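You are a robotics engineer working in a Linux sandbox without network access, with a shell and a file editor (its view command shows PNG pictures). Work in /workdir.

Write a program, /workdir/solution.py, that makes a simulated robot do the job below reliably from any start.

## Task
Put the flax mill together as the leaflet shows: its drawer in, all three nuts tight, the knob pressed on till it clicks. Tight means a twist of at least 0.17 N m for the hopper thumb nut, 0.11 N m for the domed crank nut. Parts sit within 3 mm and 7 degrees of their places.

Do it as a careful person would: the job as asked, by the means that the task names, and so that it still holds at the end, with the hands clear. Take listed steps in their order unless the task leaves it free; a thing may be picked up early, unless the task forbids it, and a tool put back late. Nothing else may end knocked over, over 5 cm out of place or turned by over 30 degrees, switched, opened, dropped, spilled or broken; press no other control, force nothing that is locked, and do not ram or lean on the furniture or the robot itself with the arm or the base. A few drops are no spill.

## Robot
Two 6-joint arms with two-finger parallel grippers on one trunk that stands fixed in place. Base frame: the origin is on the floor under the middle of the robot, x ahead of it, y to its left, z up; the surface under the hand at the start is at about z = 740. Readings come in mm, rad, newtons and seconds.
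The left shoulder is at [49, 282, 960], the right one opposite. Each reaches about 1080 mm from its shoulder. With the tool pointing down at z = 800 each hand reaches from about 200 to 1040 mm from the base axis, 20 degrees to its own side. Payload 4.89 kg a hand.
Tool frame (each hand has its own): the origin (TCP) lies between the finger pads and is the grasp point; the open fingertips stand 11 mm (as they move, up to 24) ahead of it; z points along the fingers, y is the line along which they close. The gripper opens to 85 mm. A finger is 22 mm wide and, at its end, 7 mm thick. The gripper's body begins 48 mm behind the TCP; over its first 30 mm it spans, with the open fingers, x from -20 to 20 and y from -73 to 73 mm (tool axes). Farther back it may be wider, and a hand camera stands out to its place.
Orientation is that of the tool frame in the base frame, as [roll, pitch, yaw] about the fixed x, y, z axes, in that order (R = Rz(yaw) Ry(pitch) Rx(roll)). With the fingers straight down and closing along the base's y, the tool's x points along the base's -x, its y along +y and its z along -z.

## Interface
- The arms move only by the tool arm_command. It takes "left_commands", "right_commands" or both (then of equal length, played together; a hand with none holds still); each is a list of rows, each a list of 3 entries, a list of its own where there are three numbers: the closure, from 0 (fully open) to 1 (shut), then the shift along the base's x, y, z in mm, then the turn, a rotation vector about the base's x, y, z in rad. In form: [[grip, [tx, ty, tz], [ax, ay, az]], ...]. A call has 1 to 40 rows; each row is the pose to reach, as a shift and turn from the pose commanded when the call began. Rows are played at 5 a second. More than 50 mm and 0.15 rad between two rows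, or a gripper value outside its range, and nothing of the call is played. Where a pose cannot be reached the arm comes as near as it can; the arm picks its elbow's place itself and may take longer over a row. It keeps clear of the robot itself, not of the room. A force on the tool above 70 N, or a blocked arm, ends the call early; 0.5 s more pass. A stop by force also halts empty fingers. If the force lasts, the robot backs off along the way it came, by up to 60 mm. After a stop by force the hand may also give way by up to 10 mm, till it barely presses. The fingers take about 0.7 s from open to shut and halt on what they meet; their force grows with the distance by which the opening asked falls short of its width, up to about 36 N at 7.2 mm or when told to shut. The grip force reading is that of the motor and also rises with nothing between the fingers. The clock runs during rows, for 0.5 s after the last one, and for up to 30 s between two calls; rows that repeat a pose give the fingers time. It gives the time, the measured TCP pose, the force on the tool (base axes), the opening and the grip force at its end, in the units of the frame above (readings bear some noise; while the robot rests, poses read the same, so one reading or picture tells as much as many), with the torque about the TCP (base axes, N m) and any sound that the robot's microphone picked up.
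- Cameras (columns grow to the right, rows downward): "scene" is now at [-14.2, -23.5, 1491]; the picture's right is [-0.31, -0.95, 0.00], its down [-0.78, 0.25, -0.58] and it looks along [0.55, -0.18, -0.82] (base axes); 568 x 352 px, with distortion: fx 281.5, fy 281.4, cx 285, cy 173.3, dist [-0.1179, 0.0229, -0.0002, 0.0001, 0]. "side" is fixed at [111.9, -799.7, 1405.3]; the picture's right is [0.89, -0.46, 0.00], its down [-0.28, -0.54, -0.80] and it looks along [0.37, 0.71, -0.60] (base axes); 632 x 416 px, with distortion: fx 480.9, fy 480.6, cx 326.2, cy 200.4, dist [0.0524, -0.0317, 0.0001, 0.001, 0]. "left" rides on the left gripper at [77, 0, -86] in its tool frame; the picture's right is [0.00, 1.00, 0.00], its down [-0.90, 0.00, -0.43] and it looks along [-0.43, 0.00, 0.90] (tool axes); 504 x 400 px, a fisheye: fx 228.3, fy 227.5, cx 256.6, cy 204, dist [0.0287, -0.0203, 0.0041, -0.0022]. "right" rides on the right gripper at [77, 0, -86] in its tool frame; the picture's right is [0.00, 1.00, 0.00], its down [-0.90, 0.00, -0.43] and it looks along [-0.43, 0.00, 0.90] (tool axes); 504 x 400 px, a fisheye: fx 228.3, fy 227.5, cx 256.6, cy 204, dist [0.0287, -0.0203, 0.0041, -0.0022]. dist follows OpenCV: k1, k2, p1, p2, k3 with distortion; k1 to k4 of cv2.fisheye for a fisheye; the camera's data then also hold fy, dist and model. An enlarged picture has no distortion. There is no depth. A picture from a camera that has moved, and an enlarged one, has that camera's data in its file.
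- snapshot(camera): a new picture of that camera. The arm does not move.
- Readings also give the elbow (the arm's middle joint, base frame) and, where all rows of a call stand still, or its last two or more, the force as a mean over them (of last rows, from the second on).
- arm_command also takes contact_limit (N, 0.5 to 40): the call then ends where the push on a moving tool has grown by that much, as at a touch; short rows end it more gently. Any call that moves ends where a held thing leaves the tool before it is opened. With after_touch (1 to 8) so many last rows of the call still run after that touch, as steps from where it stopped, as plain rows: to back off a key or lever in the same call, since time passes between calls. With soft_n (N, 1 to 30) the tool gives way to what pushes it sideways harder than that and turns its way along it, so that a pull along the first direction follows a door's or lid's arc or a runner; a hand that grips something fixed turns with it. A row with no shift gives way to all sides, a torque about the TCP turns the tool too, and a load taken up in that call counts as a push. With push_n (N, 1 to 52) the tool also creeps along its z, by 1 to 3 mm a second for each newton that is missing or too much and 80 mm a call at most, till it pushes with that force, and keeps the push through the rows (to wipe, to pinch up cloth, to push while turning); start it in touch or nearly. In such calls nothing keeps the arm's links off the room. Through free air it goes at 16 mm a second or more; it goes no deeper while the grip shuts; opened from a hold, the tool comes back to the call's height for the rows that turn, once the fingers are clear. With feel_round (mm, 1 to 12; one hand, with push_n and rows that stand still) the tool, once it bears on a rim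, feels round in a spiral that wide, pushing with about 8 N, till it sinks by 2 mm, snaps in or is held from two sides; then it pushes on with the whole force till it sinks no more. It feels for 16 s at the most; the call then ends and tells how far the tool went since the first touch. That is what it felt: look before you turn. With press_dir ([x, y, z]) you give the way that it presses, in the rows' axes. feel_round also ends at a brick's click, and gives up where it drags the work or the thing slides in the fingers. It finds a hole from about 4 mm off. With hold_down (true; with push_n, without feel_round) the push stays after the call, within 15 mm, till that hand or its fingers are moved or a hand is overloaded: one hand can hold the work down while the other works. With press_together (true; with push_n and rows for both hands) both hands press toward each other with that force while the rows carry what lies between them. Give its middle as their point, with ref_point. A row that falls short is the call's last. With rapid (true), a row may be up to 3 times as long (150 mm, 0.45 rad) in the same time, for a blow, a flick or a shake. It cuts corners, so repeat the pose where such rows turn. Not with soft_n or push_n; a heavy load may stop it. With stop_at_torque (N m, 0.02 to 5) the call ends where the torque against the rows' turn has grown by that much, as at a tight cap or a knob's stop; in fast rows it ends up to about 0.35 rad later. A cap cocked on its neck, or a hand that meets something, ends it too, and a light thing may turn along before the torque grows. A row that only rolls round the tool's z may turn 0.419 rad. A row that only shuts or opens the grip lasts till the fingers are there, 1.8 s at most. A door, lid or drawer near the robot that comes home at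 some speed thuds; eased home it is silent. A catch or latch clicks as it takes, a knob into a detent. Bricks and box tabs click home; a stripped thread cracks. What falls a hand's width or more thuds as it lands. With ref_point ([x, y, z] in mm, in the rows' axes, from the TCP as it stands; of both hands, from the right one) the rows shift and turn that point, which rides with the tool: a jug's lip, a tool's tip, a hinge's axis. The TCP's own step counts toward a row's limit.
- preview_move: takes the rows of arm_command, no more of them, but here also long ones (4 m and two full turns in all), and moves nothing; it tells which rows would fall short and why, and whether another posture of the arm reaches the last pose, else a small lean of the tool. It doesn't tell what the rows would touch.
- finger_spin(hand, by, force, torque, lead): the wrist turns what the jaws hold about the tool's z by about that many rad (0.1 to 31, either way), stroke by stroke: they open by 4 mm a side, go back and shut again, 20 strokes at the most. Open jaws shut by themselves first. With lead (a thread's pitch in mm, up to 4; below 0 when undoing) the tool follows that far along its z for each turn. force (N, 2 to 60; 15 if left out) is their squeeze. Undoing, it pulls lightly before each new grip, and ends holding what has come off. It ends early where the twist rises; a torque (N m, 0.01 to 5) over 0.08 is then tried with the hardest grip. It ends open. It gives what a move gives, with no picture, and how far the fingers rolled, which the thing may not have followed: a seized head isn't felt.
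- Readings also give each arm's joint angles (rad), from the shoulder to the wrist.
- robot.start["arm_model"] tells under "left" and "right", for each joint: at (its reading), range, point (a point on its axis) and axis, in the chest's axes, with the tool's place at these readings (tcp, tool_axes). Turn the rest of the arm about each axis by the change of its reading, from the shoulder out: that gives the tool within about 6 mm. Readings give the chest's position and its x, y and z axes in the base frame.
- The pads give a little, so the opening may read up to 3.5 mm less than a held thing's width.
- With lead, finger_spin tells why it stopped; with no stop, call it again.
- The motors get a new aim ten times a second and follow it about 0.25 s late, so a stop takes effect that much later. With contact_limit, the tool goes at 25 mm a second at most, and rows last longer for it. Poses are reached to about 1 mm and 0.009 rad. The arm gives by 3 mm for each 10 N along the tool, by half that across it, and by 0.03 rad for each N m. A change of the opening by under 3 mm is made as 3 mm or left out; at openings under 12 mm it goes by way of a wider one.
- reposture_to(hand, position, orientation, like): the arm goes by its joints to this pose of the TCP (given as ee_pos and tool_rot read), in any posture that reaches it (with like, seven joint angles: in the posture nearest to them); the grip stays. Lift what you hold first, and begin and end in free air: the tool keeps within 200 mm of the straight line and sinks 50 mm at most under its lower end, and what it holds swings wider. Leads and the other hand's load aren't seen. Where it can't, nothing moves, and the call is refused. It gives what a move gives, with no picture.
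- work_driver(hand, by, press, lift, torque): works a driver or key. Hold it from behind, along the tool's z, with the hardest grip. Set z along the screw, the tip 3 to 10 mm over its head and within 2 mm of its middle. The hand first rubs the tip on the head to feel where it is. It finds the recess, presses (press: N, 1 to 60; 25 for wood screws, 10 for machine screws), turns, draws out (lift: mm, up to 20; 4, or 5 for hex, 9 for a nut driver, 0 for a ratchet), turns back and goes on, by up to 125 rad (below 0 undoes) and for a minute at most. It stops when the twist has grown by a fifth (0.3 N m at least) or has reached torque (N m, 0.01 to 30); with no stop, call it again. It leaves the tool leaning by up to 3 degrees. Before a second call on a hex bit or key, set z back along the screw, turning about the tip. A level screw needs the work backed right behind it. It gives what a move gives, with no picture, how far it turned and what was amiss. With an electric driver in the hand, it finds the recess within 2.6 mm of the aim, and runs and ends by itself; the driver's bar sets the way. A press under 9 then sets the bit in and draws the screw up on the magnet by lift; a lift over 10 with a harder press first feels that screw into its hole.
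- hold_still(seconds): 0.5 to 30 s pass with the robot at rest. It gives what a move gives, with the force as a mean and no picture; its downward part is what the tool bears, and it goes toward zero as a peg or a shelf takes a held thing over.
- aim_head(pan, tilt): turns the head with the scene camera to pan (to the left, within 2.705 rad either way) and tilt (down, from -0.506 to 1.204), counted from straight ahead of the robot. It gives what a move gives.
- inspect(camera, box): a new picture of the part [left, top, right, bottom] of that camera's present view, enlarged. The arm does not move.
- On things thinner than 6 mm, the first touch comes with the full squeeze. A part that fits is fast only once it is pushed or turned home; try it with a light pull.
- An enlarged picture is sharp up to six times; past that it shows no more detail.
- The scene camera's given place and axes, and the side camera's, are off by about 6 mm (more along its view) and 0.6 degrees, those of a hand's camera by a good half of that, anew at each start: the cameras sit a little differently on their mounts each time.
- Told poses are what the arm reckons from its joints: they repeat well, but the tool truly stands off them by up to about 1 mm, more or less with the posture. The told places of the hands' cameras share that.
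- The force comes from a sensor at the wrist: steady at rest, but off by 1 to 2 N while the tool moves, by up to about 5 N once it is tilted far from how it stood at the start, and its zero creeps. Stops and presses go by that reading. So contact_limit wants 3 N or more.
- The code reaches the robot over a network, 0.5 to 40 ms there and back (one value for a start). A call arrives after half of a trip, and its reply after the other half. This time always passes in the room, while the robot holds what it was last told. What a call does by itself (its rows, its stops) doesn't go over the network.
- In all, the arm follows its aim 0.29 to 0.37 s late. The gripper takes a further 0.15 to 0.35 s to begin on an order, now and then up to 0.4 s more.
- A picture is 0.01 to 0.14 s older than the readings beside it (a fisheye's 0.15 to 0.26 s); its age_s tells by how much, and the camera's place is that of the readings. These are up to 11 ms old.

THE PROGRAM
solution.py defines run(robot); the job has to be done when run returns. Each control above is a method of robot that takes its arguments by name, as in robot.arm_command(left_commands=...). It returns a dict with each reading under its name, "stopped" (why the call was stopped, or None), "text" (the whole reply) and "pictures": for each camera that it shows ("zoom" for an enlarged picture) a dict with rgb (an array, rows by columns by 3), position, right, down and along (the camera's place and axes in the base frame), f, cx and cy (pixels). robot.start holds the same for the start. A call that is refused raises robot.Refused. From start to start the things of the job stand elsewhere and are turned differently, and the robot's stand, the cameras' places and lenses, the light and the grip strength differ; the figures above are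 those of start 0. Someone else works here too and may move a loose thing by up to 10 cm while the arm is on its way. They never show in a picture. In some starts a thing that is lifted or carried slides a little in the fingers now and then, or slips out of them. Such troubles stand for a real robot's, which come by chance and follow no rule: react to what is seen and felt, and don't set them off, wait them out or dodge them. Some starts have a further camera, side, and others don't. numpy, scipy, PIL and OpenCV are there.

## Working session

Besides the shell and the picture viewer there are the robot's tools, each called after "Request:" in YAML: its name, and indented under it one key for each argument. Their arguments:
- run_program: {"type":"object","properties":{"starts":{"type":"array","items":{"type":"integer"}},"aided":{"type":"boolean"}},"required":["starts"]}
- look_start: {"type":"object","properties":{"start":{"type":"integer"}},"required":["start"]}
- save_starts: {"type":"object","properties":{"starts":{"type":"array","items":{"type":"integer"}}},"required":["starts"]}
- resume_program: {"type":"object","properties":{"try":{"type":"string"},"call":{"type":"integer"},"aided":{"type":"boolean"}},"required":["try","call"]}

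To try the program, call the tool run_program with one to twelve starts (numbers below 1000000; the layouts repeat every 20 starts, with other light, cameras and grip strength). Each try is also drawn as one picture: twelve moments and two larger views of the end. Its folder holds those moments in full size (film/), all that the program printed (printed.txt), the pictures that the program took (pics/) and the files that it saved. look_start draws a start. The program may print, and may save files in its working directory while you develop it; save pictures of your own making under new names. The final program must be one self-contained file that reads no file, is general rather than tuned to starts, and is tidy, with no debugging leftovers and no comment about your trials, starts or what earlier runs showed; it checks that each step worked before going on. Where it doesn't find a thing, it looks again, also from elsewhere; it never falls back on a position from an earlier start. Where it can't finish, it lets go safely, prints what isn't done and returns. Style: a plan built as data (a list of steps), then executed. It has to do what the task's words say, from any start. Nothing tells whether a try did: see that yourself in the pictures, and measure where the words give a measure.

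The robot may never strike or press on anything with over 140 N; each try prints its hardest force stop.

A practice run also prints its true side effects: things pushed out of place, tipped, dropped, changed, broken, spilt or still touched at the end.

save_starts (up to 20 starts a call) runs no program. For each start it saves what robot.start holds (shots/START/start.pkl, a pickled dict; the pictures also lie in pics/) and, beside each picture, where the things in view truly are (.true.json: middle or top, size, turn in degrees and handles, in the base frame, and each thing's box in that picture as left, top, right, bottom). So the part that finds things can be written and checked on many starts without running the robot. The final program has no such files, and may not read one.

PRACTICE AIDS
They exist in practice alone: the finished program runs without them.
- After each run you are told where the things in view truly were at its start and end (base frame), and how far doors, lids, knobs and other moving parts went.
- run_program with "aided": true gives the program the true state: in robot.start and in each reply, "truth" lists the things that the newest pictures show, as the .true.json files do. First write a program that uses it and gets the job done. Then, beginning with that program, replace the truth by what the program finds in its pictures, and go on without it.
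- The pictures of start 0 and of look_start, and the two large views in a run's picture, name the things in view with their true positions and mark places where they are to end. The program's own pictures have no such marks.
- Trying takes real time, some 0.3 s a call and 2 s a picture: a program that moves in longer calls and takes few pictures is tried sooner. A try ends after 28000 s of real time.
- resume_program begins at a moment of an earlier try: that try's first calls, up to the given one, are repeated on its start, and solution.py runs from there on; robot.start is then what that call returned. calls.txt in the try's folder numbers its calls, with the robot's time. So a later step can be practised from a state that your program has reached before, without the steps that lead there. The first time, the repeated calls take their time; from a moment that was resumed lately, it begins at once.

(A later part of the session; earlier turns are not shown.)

```bash
cd /workdir && wc -l src/*.py && cat src/a_geometry.py src/b_parts.py
```

```text
  242 src/a_geometry.py
  199 src/b_parts.py
  310 src/c_vision.py
  170 src/d_hand.py
  462 src/e_bench.py
  455 src/f_job.py
 1838 total
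"""Puts the flax mill together as its leaflet shows.

Every part has a model made of simple solids. The models are matched to the edges in the hand
cameras' pictures, and they also tell what a hand would touch. Lengths are in mm, angles in rad.
"""
from copy import copy
from dataclasses import dataclass
from functools import lru_cache
from itertools import islice, product, takewhile

import cv2
import numpy as np
from numpy import pi
from numpy.linalg import inv, norm
from scipy.optimize import linear_sum_assignment
from scipy.spatial.transform import Rotation

TABLE = 740.0


# ---------------------------------------------------------------- poses

def pose(xyz=(0, 0, 0), yaw=0.0, rot=None):
    """A 4 x 4 pose from a place and either a turn about z or a rotation matrix."""
    out = np.eye(4)
    c, s = np.cos(yaw), np.sin(yaw)
    out[:3, :3] = [[c, -s, 0], [s, c, 0], [0, 0, 1]] if rot is None else rot
    out[:3, 3] = xyz
    return out


def shift(x=0.0, y=0.0, z=0.0):
    return pose([x, y, z])


def turn(x=0.0, y=0.0, z=0.0):
    return pose(rot=Rotation.from_rotvec([x, y, z]).as_matrix())


def apply(frame, points):
    return np.asarray(points, float) @ frame[:3, :3].T + frame[:3, 3]


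def carried(frame, rows):
    """Rows of a point and some directions, moved by a pose."""
    rows = rows @ frame[:3, :3].T
    rows[:, 0] += frame[:3, 3]
    return rows


def unit(v):
    return v / (norm(v, axis=-1, keepdims=True) + 1e-12)


def wrap(angle, period=2 * pi):
    return (angle + period / 2) % period - period / 2


def yaw_of(frame):
    return np.arctan2(-frame[0, 1], frame[1, 1])


def tilt_of(frame):
    return np.arccos(np.clip(frame[2, 2], -1, 1))


def turn_about(frame, angle, point=(0, 0, 0)):
    """A pose turned about the upright through one of its own points."""
    centre = shift(*apply(frame, point))
    return centre @ turn(z=angle) @ inv(centre) @ frame


def apart(a, b):
    """How far two poses lie from each other, seen from above."""
    return norm(a[:2, 3] - b[:2, 3])


DOWN = turn(y=pi)


# ---------------------------------------------------------------- solids

class Solid:
    """A piece of a shape. A hollow one is cut out of the pieces before it in its group.
    Trust is how well its edges mark its place in a picture: rounded ones do so poorly."""

    def __init__(self, colour, frame, hollow, trust):
        self.colour, self.frame, self.back = colour, frame, inv(frame)
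        self.hollow, self.trust, self.group = hollow, trust, 0

    def placed(self, frame, group):
        other = copy(self)
        other.frame, other.back, other.group = frame @ self.frame, inv(frame @ self.frame), group
        return other

    def outline(self, eye):
        return np.zeros((0, 2, 3))


class Lathe(Solid):
    """A solid of revolution, given by its (radius, height) corners from the bottom up.

    A corner with a third entry is smooth: it shows only where it is the outline."""

    def __init__(self, colour, corners, frame=np.eye(4), hollow=False, trust=1.0):
        super().__init__(colour, frame, hollow, trust)
        self.r, self.z = np.array([c[:2] for c in corners], float).T
        self.sharp = [len(c) == 2 for c in corners]

    def gap(self, points):
        x, y, z = np.moveaxis(apply(self.back, points), -1, 0)
        ends = np.maximum(self.z[0] - z, z - self.z[-1])
        return np.maximum(np.hypot(x, y) - np.interp(z, self.z, self.r), ends)

    def edges(self):
        """Rows of point, tangent and the normals of the two faces there, and which are sharp."""
        dr, dz = np.diff(np.r_[0, self.r, 0]), np.diff(np.r_[self.z[0], self.z, self.z[-1]])
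        rows, sharp = [], []
        for k, (r, z) in enumerate(zip(self.r, self.z)):
            a = np.linspace(0, 2 * pi, 4 * int(3.5 + r * 0.6), endpoint=False) + 0.03
            c, s, one = np.cos(a), np.sin(a), np.ones(len(a))
            faces = [np.c_[dz[j] * c, dz[j] * s, -dr[j] * one] for j in (k, k + 1)]
            rows.append(np.stack([np.c_[r * c, r * s, z * one], np.c_[-s, c, 0 * one]] + faces, 1))
            sharp += [self.sharp[k]] * len(a)
        return np.vstack(rows), np.array(sharp)

    def outline(self, eye):
        """Rows of point and tangent where the sides turn away from an eye."""
        e = apply(self.back, eye)
        away, bearing = max(np.hypot(e[0], e[1]), 1e-6), np.arctan2(e[1], e[0])
        rows = [super().outline(eye)]
        for r0, z0, dr, dz in zip(self.r, self.z, np.diff(self.r), np.diff(self.z)):
            c = (dz * r0 - dr * (z0 - e[2])) / (max(dz, 1e-6) * away)
            if abs(c) < 1 and dz > 1.5 and not self.hollow:
                n = int(np.hypot(dr, dz) * away / norm(e) / 1.5) + 1
                t = (np.arange(n)[:, None] + 0.5) / n
                for a in (bearing + np.arccos(c), bearing - np.arccos(c)):
                    side = np.array([dr * np.cos(a), dr * np.sin(a), dz])
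                    foot = np.array([r0 * np.cos(a), r0 * np.sin(a), z0])
                    rows.append(np.stack([foot + t * side, 0 * t + unit(side)], 1))
        return np.vstack(rows)


class Block(Solid):
    """A box, given by its spans along x, y and z."""

    def __init__(self, colour, x, y, z, frame=np.eye(4), hollow=False, trust=1.0):
        super().__init__(colour, frame, hollow, trust)
        self.low, self.high = np.array([x, y, z], float).T

    def gap(self, points):
        p = apply(self.back, points)
        out = np.maximum(self.low - p, p - self.high)
        return np.maximum(np.maximum(out[..., 0], out[..., 1]), out[..., 2])

    def edges(self):
        rows, size, axis = [], self.high - self.low, np.eye(3)
        for k, a, b in product(range(3), (0, 1), (0, 1)):
            n = int(np.sqrt(size[k] * 5)) + 1
            t = np.outer((np.arange(n) + 1) / (n + 1), axis[k]) + a * axis[k - 1] + b * axis[k - 2]
            directions = axis[k], axis[k - 1] * (a - 0.5), axis[k - 2] * (b - 0.5)
            rows.append(np.stack([self.low + t * size] + [0 * t + d for d in directions], 1))
        rows = np.vstack(rows)
        return rows, np.ones(len(rows), bool)


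class Shape:
    """Solids added to, or hollowed out of, each other. It looks the same after a turn by period."""

    def __init__(self, *solids, period=0.0):
        self.solids, self.period = solids, period
        edges = [s.edges() for s in solids]
        rows = np.vstack([carried(s.frame, e[0]) for s, e in zip(solids, edges)])
        sharp = np.concatenate([e[1] for e in edges])
        owner = np.repeat(np.arange(len(solids)), [len(e[1]) for e in edges])
        u = unit(np.cross(rows[:, 1], [0.31, 0.47, 0.83]))
        a = np.arange(16)[:, None, None] * pi / 8
        filled = self.contains(rows[:, 0] + 0.15 * (np.cos(a) * u + np.sin(a) * np.cross(rows[:, 1], u))).sum(0)
        real = (filled > 0) & (filled < 16) & (~sharp | (abs(filled - 8) > 1))
        self.rows, self.sharp, self.owner = rows[real], sharp[real], owner[real]
        self.trust = np.array([s.trust for s in solids])
        self.points = self.rows[:, 0]
        self.low, self.high = self.points.min(0), self.points.max(0)
        self.middle = (self.low + self.high) / 2
        self.radius = norm((self.points - self.middle)[:, :2], axis=1).max()

    def contains(self, points):
        inside = {s.group: False for s in self.solids}
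        for s in self.solids:
            within = s.gap(points) <= 0
            inside[s.group] = inside[s.group] & ~within if s.hollow else inside[s.group] | within
        return np.any(list(inside.values()), axis=0)

    def near(self, points, margin):
        """Which points lie within a margin of the box round the shape."""
        return np.all((points > self.low - margin) & (points < self.high + margin), axis=-1)

    def gap(self, points, enough):
        """How near the points come to the shape, its hollows filled; at most enough."""
        points = points[self.near(points, enough)]
        return min(s.gap(points).min(initial=enough) for s in self.solids if not s.hollow)

    def edges(self, eye):
        """Rows of point and tangent of what would be an edge to an eye, and each row's solid."""
        facing = np.einsum('nk,nfk->nf', eye - self.points, self.rows[:, 2:]) > 0
        shown = (self.sharp | (facing[:, 0] != facing[:, 1])) & (self.trust[self.owner] > 0)
        outlines = [carried(s.frame, s.outline(eye)) for s in self.solids]
        owner = np.repeat(np.arange(len(outlines)), [len(o) for o in outlines])
        return np.vstack([self.rows[shown, :2]] + outlines), np.r_[self.owner[shown], owner]


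def joined(bodies, period=2 * pi):
    """One shape out of (shape, pose) pairs."""
    return Shape(*[s.placed(frame, k) for k, (shape, frame) in enumerate(bodies) for s in shape.solids], period=period)


RAY = np.r_[0.9, 1.6, 2.5:12:1.5, 12:40:2.5, 40:260:4]


def visible(points, eye, bodies):
    """Which of the points an eye sees past the (shape, pose) pairs."""
    seen = np.ones(len(points), bool)
    for shape, frame in bodies:
        back = inv(frame)
        local = apply(back, points[seen])
        probes = local[:, None] + RAY[:, None] * unit(apply(back, eye) - local)[:, None]
        hit = shape.near(probes, 1.0)
        if hit.any():
            hit[hit] = shape.contains(probes[hit])
            seen[seen] = ~hit.any(1)
    return seen


def clearance(movers, bodies, enough=15.0):
    """The least gap between two lists of (shape, pose) pairs; at most enough."""
    least = enough
    for (a, frame_a), (b, frame_b) in product(movers, bodies):
        size = (norm(a.high - a.low) + norm(b.high - b.low)) / 2
        if norm(apply(frame_a, a.middle) - apply(frame_b, b.middle)) < size + least:
            least = b.gap(apply(inv(frame_b) @ frame_a, a.points), least)
            least = a.gap(apply(inv(frame_a) @ frame_b, b.points), least)
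    return least


# ---------------------------------------------------------------- the things on the table

def bore(colour, radius, chamfer, top, bottom=0.5):
    return Lathe(colour, [(radius, bottom - 1, 0), (radius, bottom + 0.02), (radius, top - chamfer),
                          (radius + chamfer, top), (radius + chamfer, top + 1, 0)], hollow=True)


def stud(x):
    return Lathe('steel', [(2.9, 79, 0), (2.9, 98, 0), (2, 99)], shift(x))


STUDS = (-66, 66)
CRANK_ARM = 72.0
BODY = (Block('wood', (-82, 82), (-52, 52), (0, 77.5), trust=0.1),
        Block('wood', (-79.5, 79.5), (-49.5, 49.5), (70, 80), trust=0),
        Lathe('wood', [(22.6, 68, 0), (22.6, 78.9, 0), (23.7, 80), (23.7, 81, 0)], hollow=True),
        Block('wood', (-6.05, 6.05), (-28.3, 28.3), (68, 80), hollow=True),
        *[Lathe('wood', [(3.33, 60, 0), (3.33, 68)], shift(x, y), True) for x, y in product((-9.45, 9.45), repeat=2)],
        Lathe('steel', [(4, 67, 0), (4, 75.6, 0), (2.63, 77)]),
        *map(stud, STUDS))
LEAN = 0.349

SHAPES = {
    'leaflet': Shape(
        Block('paper', (0, 3), (-210, 210), (0, 282), turn(y=LEAN)),
        Block('paper', (-3, 0), (-210, 210), (0, 282), shift(193) @ turn(y=-LEAN)), period=2 * pi),
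    'body': Shape(*BODY, period=pi),
    'drawer': Shape(
        Block('wood', (-28, 28), (0, 92), (0.3, 36)),
        Block('wood', (-23.9, 23.9), (4.4, 87), (4, 36), hollow=True),
        Block('brown', (-33.7, 33.7), (-9, 0), (0.3, 42.5), trust=0.2),
        Lathe('brass', [(4.5, 8, 0), (4.5, 18, 0), (8.8, 18.01), (8.8, 25.6), (6, 28, 0)],
              shift(z=21) @ turn(x=pi / 2)), period=2 * pi),
    'hopper': Shape(
        Lathe('green', [(29, 0.3, 0), (29, 51, 0), (28, 52, 0)]),
        Block('green', (-78, 78), (-12.8, 12.8), (0.3, 5.1)),
        Lathe('green', [(26.5, -1, 0), (26.5, 52), (26.5, 53, 0)], hollow=True),
        Block('green', (-2, 2), (-27, 27), (44, 50.8)),
        Lathe('green', [(11.5, 40, 0), (11.5, 51.3), (10.8, 52, 0)]),
        bore('green', 7.4, 0.8, 52, 40),
        *[Lathe('green', [(3.75, -1, 0), (3.75, 5.1)], shift(x), True) for x in STUDS], period=pi),
    'cover': Shape(Lathe('wood', [(29, 0.5, 0), (29, 7.8), (27.8, 9)]), bore('wood', 11.6, 1.25, 9)),
    'crank': Shape(
        Lathe('green', [(11.5, 0.3, 0), (11.5, 8.5, 0)]),
        Lathe('green', [(9.7, 0.3, 0), (9.7, 8.5, 0)], shift(CRANK_ARM)),
        Block('green', (0, CRANK_ARM), (-7.3, 0), (0.3, 8.5), turn(z=0.02)),
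        Block('green', (0, CRANK_ARM), (0, 7.3), (0.3, 8.5), turn(z=-0.02)),
        Block('green', (-3.83, 3.83), (-3.83, 3.83), (0, 8.5), hollow=True),
        Lathe('steel', [(3.45, 7.5, 0), (3.45, 24, 0), (2.4, 25)], shift(CRANK_ARM)), period=2 * pi),
    'ring': Shape(
        Lathe('steel', [(21.9, 0.5, 0), (21.9, 21, 0), (20.9, 22)]),
        *[Block('steel', (-4.5, 4.5), (20, 27.3), (0.5, 11.2), turn(z=yaw)) for yaw in (0, pi)],
        Lathe('steel', [(15, -1, 0), (15, 0.52), (18.3, 22), (18.3, 23, 0)], hollow=True), period=pi),
    'spindle': Shape(
        Lathe('steel', [(13.9, 0.3, 0), (13.9, 2, 0), (7.75, 22, 0), (5, 22.01, 0), (5, 84)]),
        Block('steel', (-3.3, 3.3), (-3.3, 3.3), (81, 93)),
        Lathe('steel', [(3, 92, 0), (3, 103, 0), (2.05, 104)]), period=pi / 2),
    'knob': Shape(Lathe('brown', [(9.9, 1.7, 0), (9.9, 3.8, 0), (7.7, 7.9, 0), (10.5, 13, 0), (13.8, 17.2, 0),
                                  (13.8, 26, 0), (11.1, 30.7, 0), (5.5, 32.6, 0)])),
    'collar': Shape(Lathe('steel', [(12.9, 0.5, 0), (12.9, 10, 0), (12.7, 11)]), bore('steel', 5.42, 0.84, 11)),
    'thumb nut': Shape(
        Lathe('brass', [(7, 0.5, 0), (7, 5, 0), (11, 5.01, 0), (11, 13, 0), (10.65, 14)]),
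        bore('brass', 3.3, 0.8, 14)),
    'bush': Shape(
        Lathe('brass', [(6.75, 0.5, 0), (6.75, 9.6, 0), (10.9, 9.61, 0), (10.9, 20.24), (10.14, 21)]),
        bore('brass', 5.32, 0.8, 21)),
    'domed nut': Shape(Lathe('brass', [(8, 0.3, 0), (8, 1.8, 0), (11.6, 2.1, 0), (11.6, 12.6, 0), (8, 16.5, 0),
                                       (3, 18, 0)])),
}
SLOT = Shape(Block('wood', (-29.2, 29.2), (-52.3, -52), (12, 50)))
LANE = Shape(Block('', (-36, 36), (-177, -53), (10, 60)),
             Block('', (-52, 52), (-148, -60), (20, 60)),
             Block('', (-72, 72), (-156, -60), (58, 140)))
BRASS = ('thumb nut', 'bush', 'domed nut')


def fingertip(opening):
    """How far the fingertips stand ahead of the TCP."""
    return np.sqrt(57.15 ** 2 - (opening / 2 - 5.5) ** 2) - 32.75


@lru_cache(None)
def fingers(opening):
    """The fingers in the tool frame, at an opening in whole mm."""
    y, z = opening / 2, fingertip(opening)
    spans = [((-11, 11), (y, y + 7.5), (z - 14, z)),
             ((-12, 12), (y, y + 15), (z - 38, z - 14)),
             ((-19, 19), (y + 2, y + 33), (z - 62, z - 36)),
             ((-20, 20), (20, max(67, y + 33)), (-85, z - 62))]
    return Shape(*[Block('', *span, side) for span in spans for side in (turn(), turn(z=pi))])


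WRIST = Shape(Block('', (-20, 20), (-45, 45), (-100, -48)),
              Block('', (-54, 66), (-38, 38), (-170, -100)),
              Block('', (66, 101), (-22, 22), (-115, -80)),
              Lathe('', [(60, -330), (60, -170)]))
LENS = shift(77, 0, -86) @ turn(z=pi / 2) @ turn(x=-0.445)


@dataclass(frozen=True)
class Grip:
    """How a part is held from above: the fingertips' height on it, its width there, the ways in
    which the fingers may close (0 is along its y) and the point between them."""
    tips: float
    width: float
    yaws: tuple = tuple(np.arange(24) * pi / 12)
    at: tuple = (0, 0)

    def tools(self):
        return [pose([*self.at, self.tips + fingertip(self.width)], yaw) @ DOWN for yaw in self.yaws]


GRIPS = {
    'body': Grip(70, 32.3, (0, pi), (0, 35.9)),
    'drawer': Grip(10, 56, (-pi / 2, pi / 2), (0, 14)),
    'ring': Grip(13.5, 42.3),
    'spindle': Grip(85.5, 6.6, tuple(np.arange(4) * pi / 2)),
    'hopper': Grip(34, 56, (0, pi)),
    'thumb nut': Grip(4.5, 22.4),
    'bush': Grip(11.5, 22),
    'cover': Grip(1.8, 57.7),
    'collar': Grip(2, 26.2),
    'crank': Grip(1.5, 13.6, (0, pi), (26, 0)),
    'domed nut': Grip(3, 23.6),
    'knob': Grip(14, 27.6),
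}
PIN_GRIP = Grip(12, 6.9, at=(CRANK_ARM, 0))

# Where a part can be held however it lies: a point, the width there and the lines to close along.
ALONG_X, ALONG_Y, ALONG_Z = [np.array([axis, -axis]) for axis in np.eye(3)]
AROUND = np.array([turn(z=k * pi / 8)[:3, 1] for k in range(16)])
PINCHES = {
    'drawer': [((0, 40, 20), 56, ALONG_X), ((0, 16, 18), 56, ALONG_X),
               ((24, 45, 18), 36, ALONG_Z), ((-24, 45, 18), 36, ALONG_Z)],
    'ring': [((0, 0, 13), 43.8, AROUND)],
    'spindle': [((0, 0, 38), 10, AROUND), ((0, 0, 76), 10, AROUND)],
    'hopper': [((0, 0, 30), 58, AROUND)],
    'thumb nut': [((0, 0, 9.5), 22.4, AROUND)],
    'bush': [((0, 0, 15), 22, AROUND)],
    'cover': [((0, 0, 4.5), 58, AROUND)],
    'collar': [((0, 0, 5.5), 26.2, AROUND)],
    'crank': [((36, 0, 4.5), 13, ALONG_Y), ((CRANK_ARM, 0, 21), 6.9, ALONG_X)],
    'domed nut': [((0, 0, 8), 23.6, AROUND)],
    'knob': [((0, 0, 21.5), 27.6, AROUND)],
}

# The turns, about x and y, in which a fallen part may come to rest.
ON_SIDE, ON_HEAD = (0, pi / 2), (0, pi)
TUMBLES = {
    'drawer': [(0, 1.57), (0, -1.57), (-pi / 2, 0), (pi - 0.07, 0)],
    'spindle': [(0, 1.68)],
    'hopper': [(pi / 2, 0), ON_HEAD],
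    'cover': [ON_HEAD],
    'collar': [ON_SIDE],
    'crank': [(pi / 2, 0), (-pi / 2, 0), (0, pi - 0.2)],
}


@lru_cache(None)
def postures(kind):
    """The ways in which a part may lie, upright first: the shape so laid, and the part's pose in it."""
    shape = SHAPES[kind]
    ways = [(shape, np.eye(4))]
    for tumble in TUMBLES.get(kind, (ON_SIDE, ON_HEAD)):
        laid = turn(*tumble) @ shift(*-shape.middle)
        laid = shift(z=0.3 - apply(laid, shape.points)[:, 2].min()) @ laid
        ways.append((joined([(shape, laid)], shape.period if tumble == ON_HEAD else 2 * pi), laid))
    return ways


@dataclass(eq=False)
class Thing:
    """A part or the leaflet. Its frame is None while it is not found; a fallen one may lie any way up."""
    kind: str
    frame: np.ndarray = None
    fitted: bool = False
    fallen: bool = False

    @property
    def shape(self):
        return SHAPES[self.kind]

    @property
    def middle(self):
        return apply(self.frame, self.shape.middle)

    @property
    def top(self):
        return apply(self.frame, self.shape.points)[:, 2].max()

    @property
    def upright(self):
        return tilt_of(self.frame) < 0.1

    @property
    def postures(self):
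        return postures(self.kind) if self.fallen else [(self.shape, np.eye(4))]
```

```bash
cd /workdir && cat src/d_hand.py
```

```text
# ---------------------------------------------------------------- a hand

class Trouble(Exception):
    """Something went wrong that another attempt may mend."""


def rotation_between(start, end):
    return Rotation.from_matrix(end[:3, :3] @ start[:3, :3].T).as_rotvec()


def between(start, end, share):
    rot = turn(*share * rotation_between(start, end)) @ start
    return pose(start[:3, 3] + share * (end - start)[:3, 3], rot=rot[:3, :3])


def closure_for(opening):
    return 1 - np.clip(opening, 0, 85) / 85


def gripper(tool, opening):
    """The (shape, pose) pairs of the fingers and the wrist."""
    return [(fingers(round(opening)), tool), (WRIST, tool)]


def lowest(bodies):
    return min(apply(frame, shape.points)[:, 2].min() for shape, frame in bodies)


def wrist_point(tool):
    return apply(tool, [0, 0, -242])


class Hand:
    """One arm. Its tool is the pose that it reads, its aim the pose that it was last told.

    Its load's pose is kept in the tool's frame as the hold, and in the camera's as pictured."""

    ROW_SHIFT, ROW_TURN, ROW_ROLL, ROWS = 48.0, 0.145, 0.41, 40
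    WRIST_RANGE, WRIST_OFFSET = 2.95, 134.0
    NEAREST, NEAREST_TO_OTHER, REACH = 268.0, 340.0, 860.0

    def __init__(self, robot, side):
        self.robot, self.side, self.sign = robot, side, 1 if side == 'left' else -1
        self.base = np.array(robot.start['arm_model'][side]['point'][0][:2], float)
        self.lens = robot.start['pictures'][side]
        self.camera = Camera()
        self.load, self.hold, self.load_width, self.closure = None, None, 0.0, 0.0
        self.pictured, self.pictured_score = None, 0.0
        self.read(robot.start)
        self.aim = self.tool

    def read(self, reply):
        def reading(name):
            return np.array(reply[f'{self.side}_{name}'], float)

        self.tool = pose(reading('ee_pos'), rot=Rotation.from_euler('xyz', reading('tool_rot')).as_matrix())
        self.opening, self.force, self.torque = float(reading('opening')), reading('ft_force'), reading('torque')
        self.stopped, self.heard = reply['stopped'], reply.get('heard', '')

    def strain(self, place):
        """How awkward it is to have the wrist over a place; over REACH if too far, or too near a shoulder."""
        own, other = norm(place[:2] - self.base), norm(place[:2] - self.base * [1, -1])
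        return max(own, self.REACH + 6 * max(self.NEAREST - own, self.NEAREST_TO_OTHER - other))

    def heading(self, tool):
        """The bearing of the plane in which the arm stands for a pose."""
        x, y = wrist_point(tool)[:2] - self.base
        return np.arctan2(y, x) + self.sign * np.arcsin(min(self.WRIST_OFFSET / np.hypot(x, y), 1))

    def wrist(self, tool):
        """How far the last joint stands from the middle of its range, anticlockwise from above."""
        x, y, _ = np.cross(turn(z=self.heading(tool))[:3, 1], tool[:3, 2]) @ tool[:3, :3]
        return np.arctan2(y, x)

    def can_turn_to(self, tool):
        return abs(self.wrist(tool)) < self.WRIST_RANGE

    def can_work_at(self, tool):
        return self.can_turn_to(tool) and self.strain(wrist_point(tool)) <= self.REACH

    def bodies(self, tool):
        """The (shape, pose) pairs of the hand at a pose, and of its load."""
        return gripper(tool, self.opening) + ([(self.load.shape, tool @ self.hold)] if self.load else [])

    def lifted(self, tool, height):
        """A pose raised, if need be, till all of the hand and its load is over a height."""
        return shift(z=max(0, height - lowest(self.bodies(tool)))) @ tool

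    def way(self, start, end):
        """Poses a row apart along a straight line, the wrist turning within its range."""
        swing = self.wrist(end) - self.wrist(start) + wrap(self.heading(end) - self.heading(start))
        swing += wrap(yaw_of(end) - yaw_of(start) - swing)
        unswung = turn_about(end, -swing)
        angle = abs(swing) + norm(rotation_between(start, unswung))
        n = int(max(norm((end - start)[:3, 3]) / self.ROW_SHIFT, angle / self.ROW_TURN)) + 1
        return [turn_about(between(start, unswung, share), share * swing) for share in np.arange(1, n + 1) / n]

    def commands(self, rows):
        """Rows as the robot takes them, their turns running on past a half turn without a jump."""
        commands, last = [], np.zeros(3)
        for closure, tool in rows:
            short = rotation_between(self.aim, tool)
            last = min(short, short - 2 * pi * unit(short), key=lambda v: norm(v - last))
            commands.append([float(closure), (tool - self.aim)[:3, 3].tolist(), last.tolist()])
        return {f'{self.side}_commands': commands}

    def reaches(self, *poses):
        """Whether the arm could go through the poses; it does not move."""
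        ways = [self.way(start, end) for start, end in zip([self.aim, *poses], poses)]
        rows = [(self.closure, tool) for way in ways for tool in way[::-4][::-1]]
        return 'short' not in self.robot.preview_move(**self.commands(rows))['text']

    def play(self, rows, **options):
        """Plays (closure, pose) rows until they end or are stopped; tells whether they were stopped."""
        for k in range(0, len(rows), self.ROWS):
            batch = rows[k:k + self.ROWS]
            self.read(self.robot.arm_command(**self.commands(batch), **options))
            self.closure, goal = batch[-1]
            if self.stopped or 'push_n' in options:
                self.aim = self.tool
                break
            in_touch = norm(self.force) > 5
            astray = norm((goal - self.tool)[:3, 3]) > 4 + 0.3 * norm(self.force)
            self.aim = between(goal, self.tool, 1 if astray else 0 if in_touch else 0.3)
        if self.load:
            self.load.frame = self.tool @ self.hold
        return bool(self.stopped)

    def is_at(self, tool):
        return norm((tool - self.tool)[:3, 3]) < 4 and norm(rotation_between(self.tool, tool)) < 0.05

    def move(self, *poses, opening=None, rest=0, **options):
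        """Goes through the poses; tells whether a limit among the options stopped the hand."""
        path = []
        for start, end in zip([self.aim, *poses], poses):
            path += path[-1:] * 2 + self.way(start, end)
        closure = self.closure if opening is None else closure_for(opening)
        stopped = self.play([(closure, tool) for tool in path + path[-1:] * rest], **options)
        if not (options or stopped or self.is_at(poses[-1])):
            stopped = self.play([(closure, tool) for tool in self.way(self.aim, poses[-1])])
        if self.load and self.opening < self.load_width - 3:
            lost, self.load = self.load, None
            lost.frame, lost.fitted, lost.fallen = None, False, True
            raise Trouble(f'the {lost.kind} has left the fingers')
        if not options and (stopped or not self.is_at(poses[-1])):
            raise Trouble(f'the {self.side} hand did not get there: {self.stopped or "out of reach"}')
        return stopped

    def rise(self, height, **options):
        return self.move(shift(z=height) @ self.aim, **options)

    def open(self, opening):
        self.load = None
        self.play([(closure_for(opening), self.aim)])

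    def pictures(self, boxes, with_load=True):
        shots = [self.robot.inspect(camera=self.side, box=[int(b) for b in box])['pictures']['zoom'] for box in boxes]
        hiders = self.bodies(self.tool)
        return View(self.camera, shots, hiders[:1] + hiders[2:] * with_load)

    def look(self, centre, radius, with_load=True):
        """An enlarged view of what lies within a radius of a point."""
        x, y, z = apply(inv(self.tool @ LENS @ self.camera.mount), centre)
        f, size = self.lens['f'], np.array(self.lens['rgb'].shape[1::-1])
        half = np.clip(f * np.arctan(radius / norm([x, y, z])), 42, 150)
        pixel = f * np.arctan2(np.hypot(x, y), z) * unit(np.array([x, y])) + [self.lens['cx'], self.lens['cy']]
        pixel = np.clip(pixel, half, size - half)
        return self.pictures([np.r_[pixel - half, pixel + half]], with_load)
```

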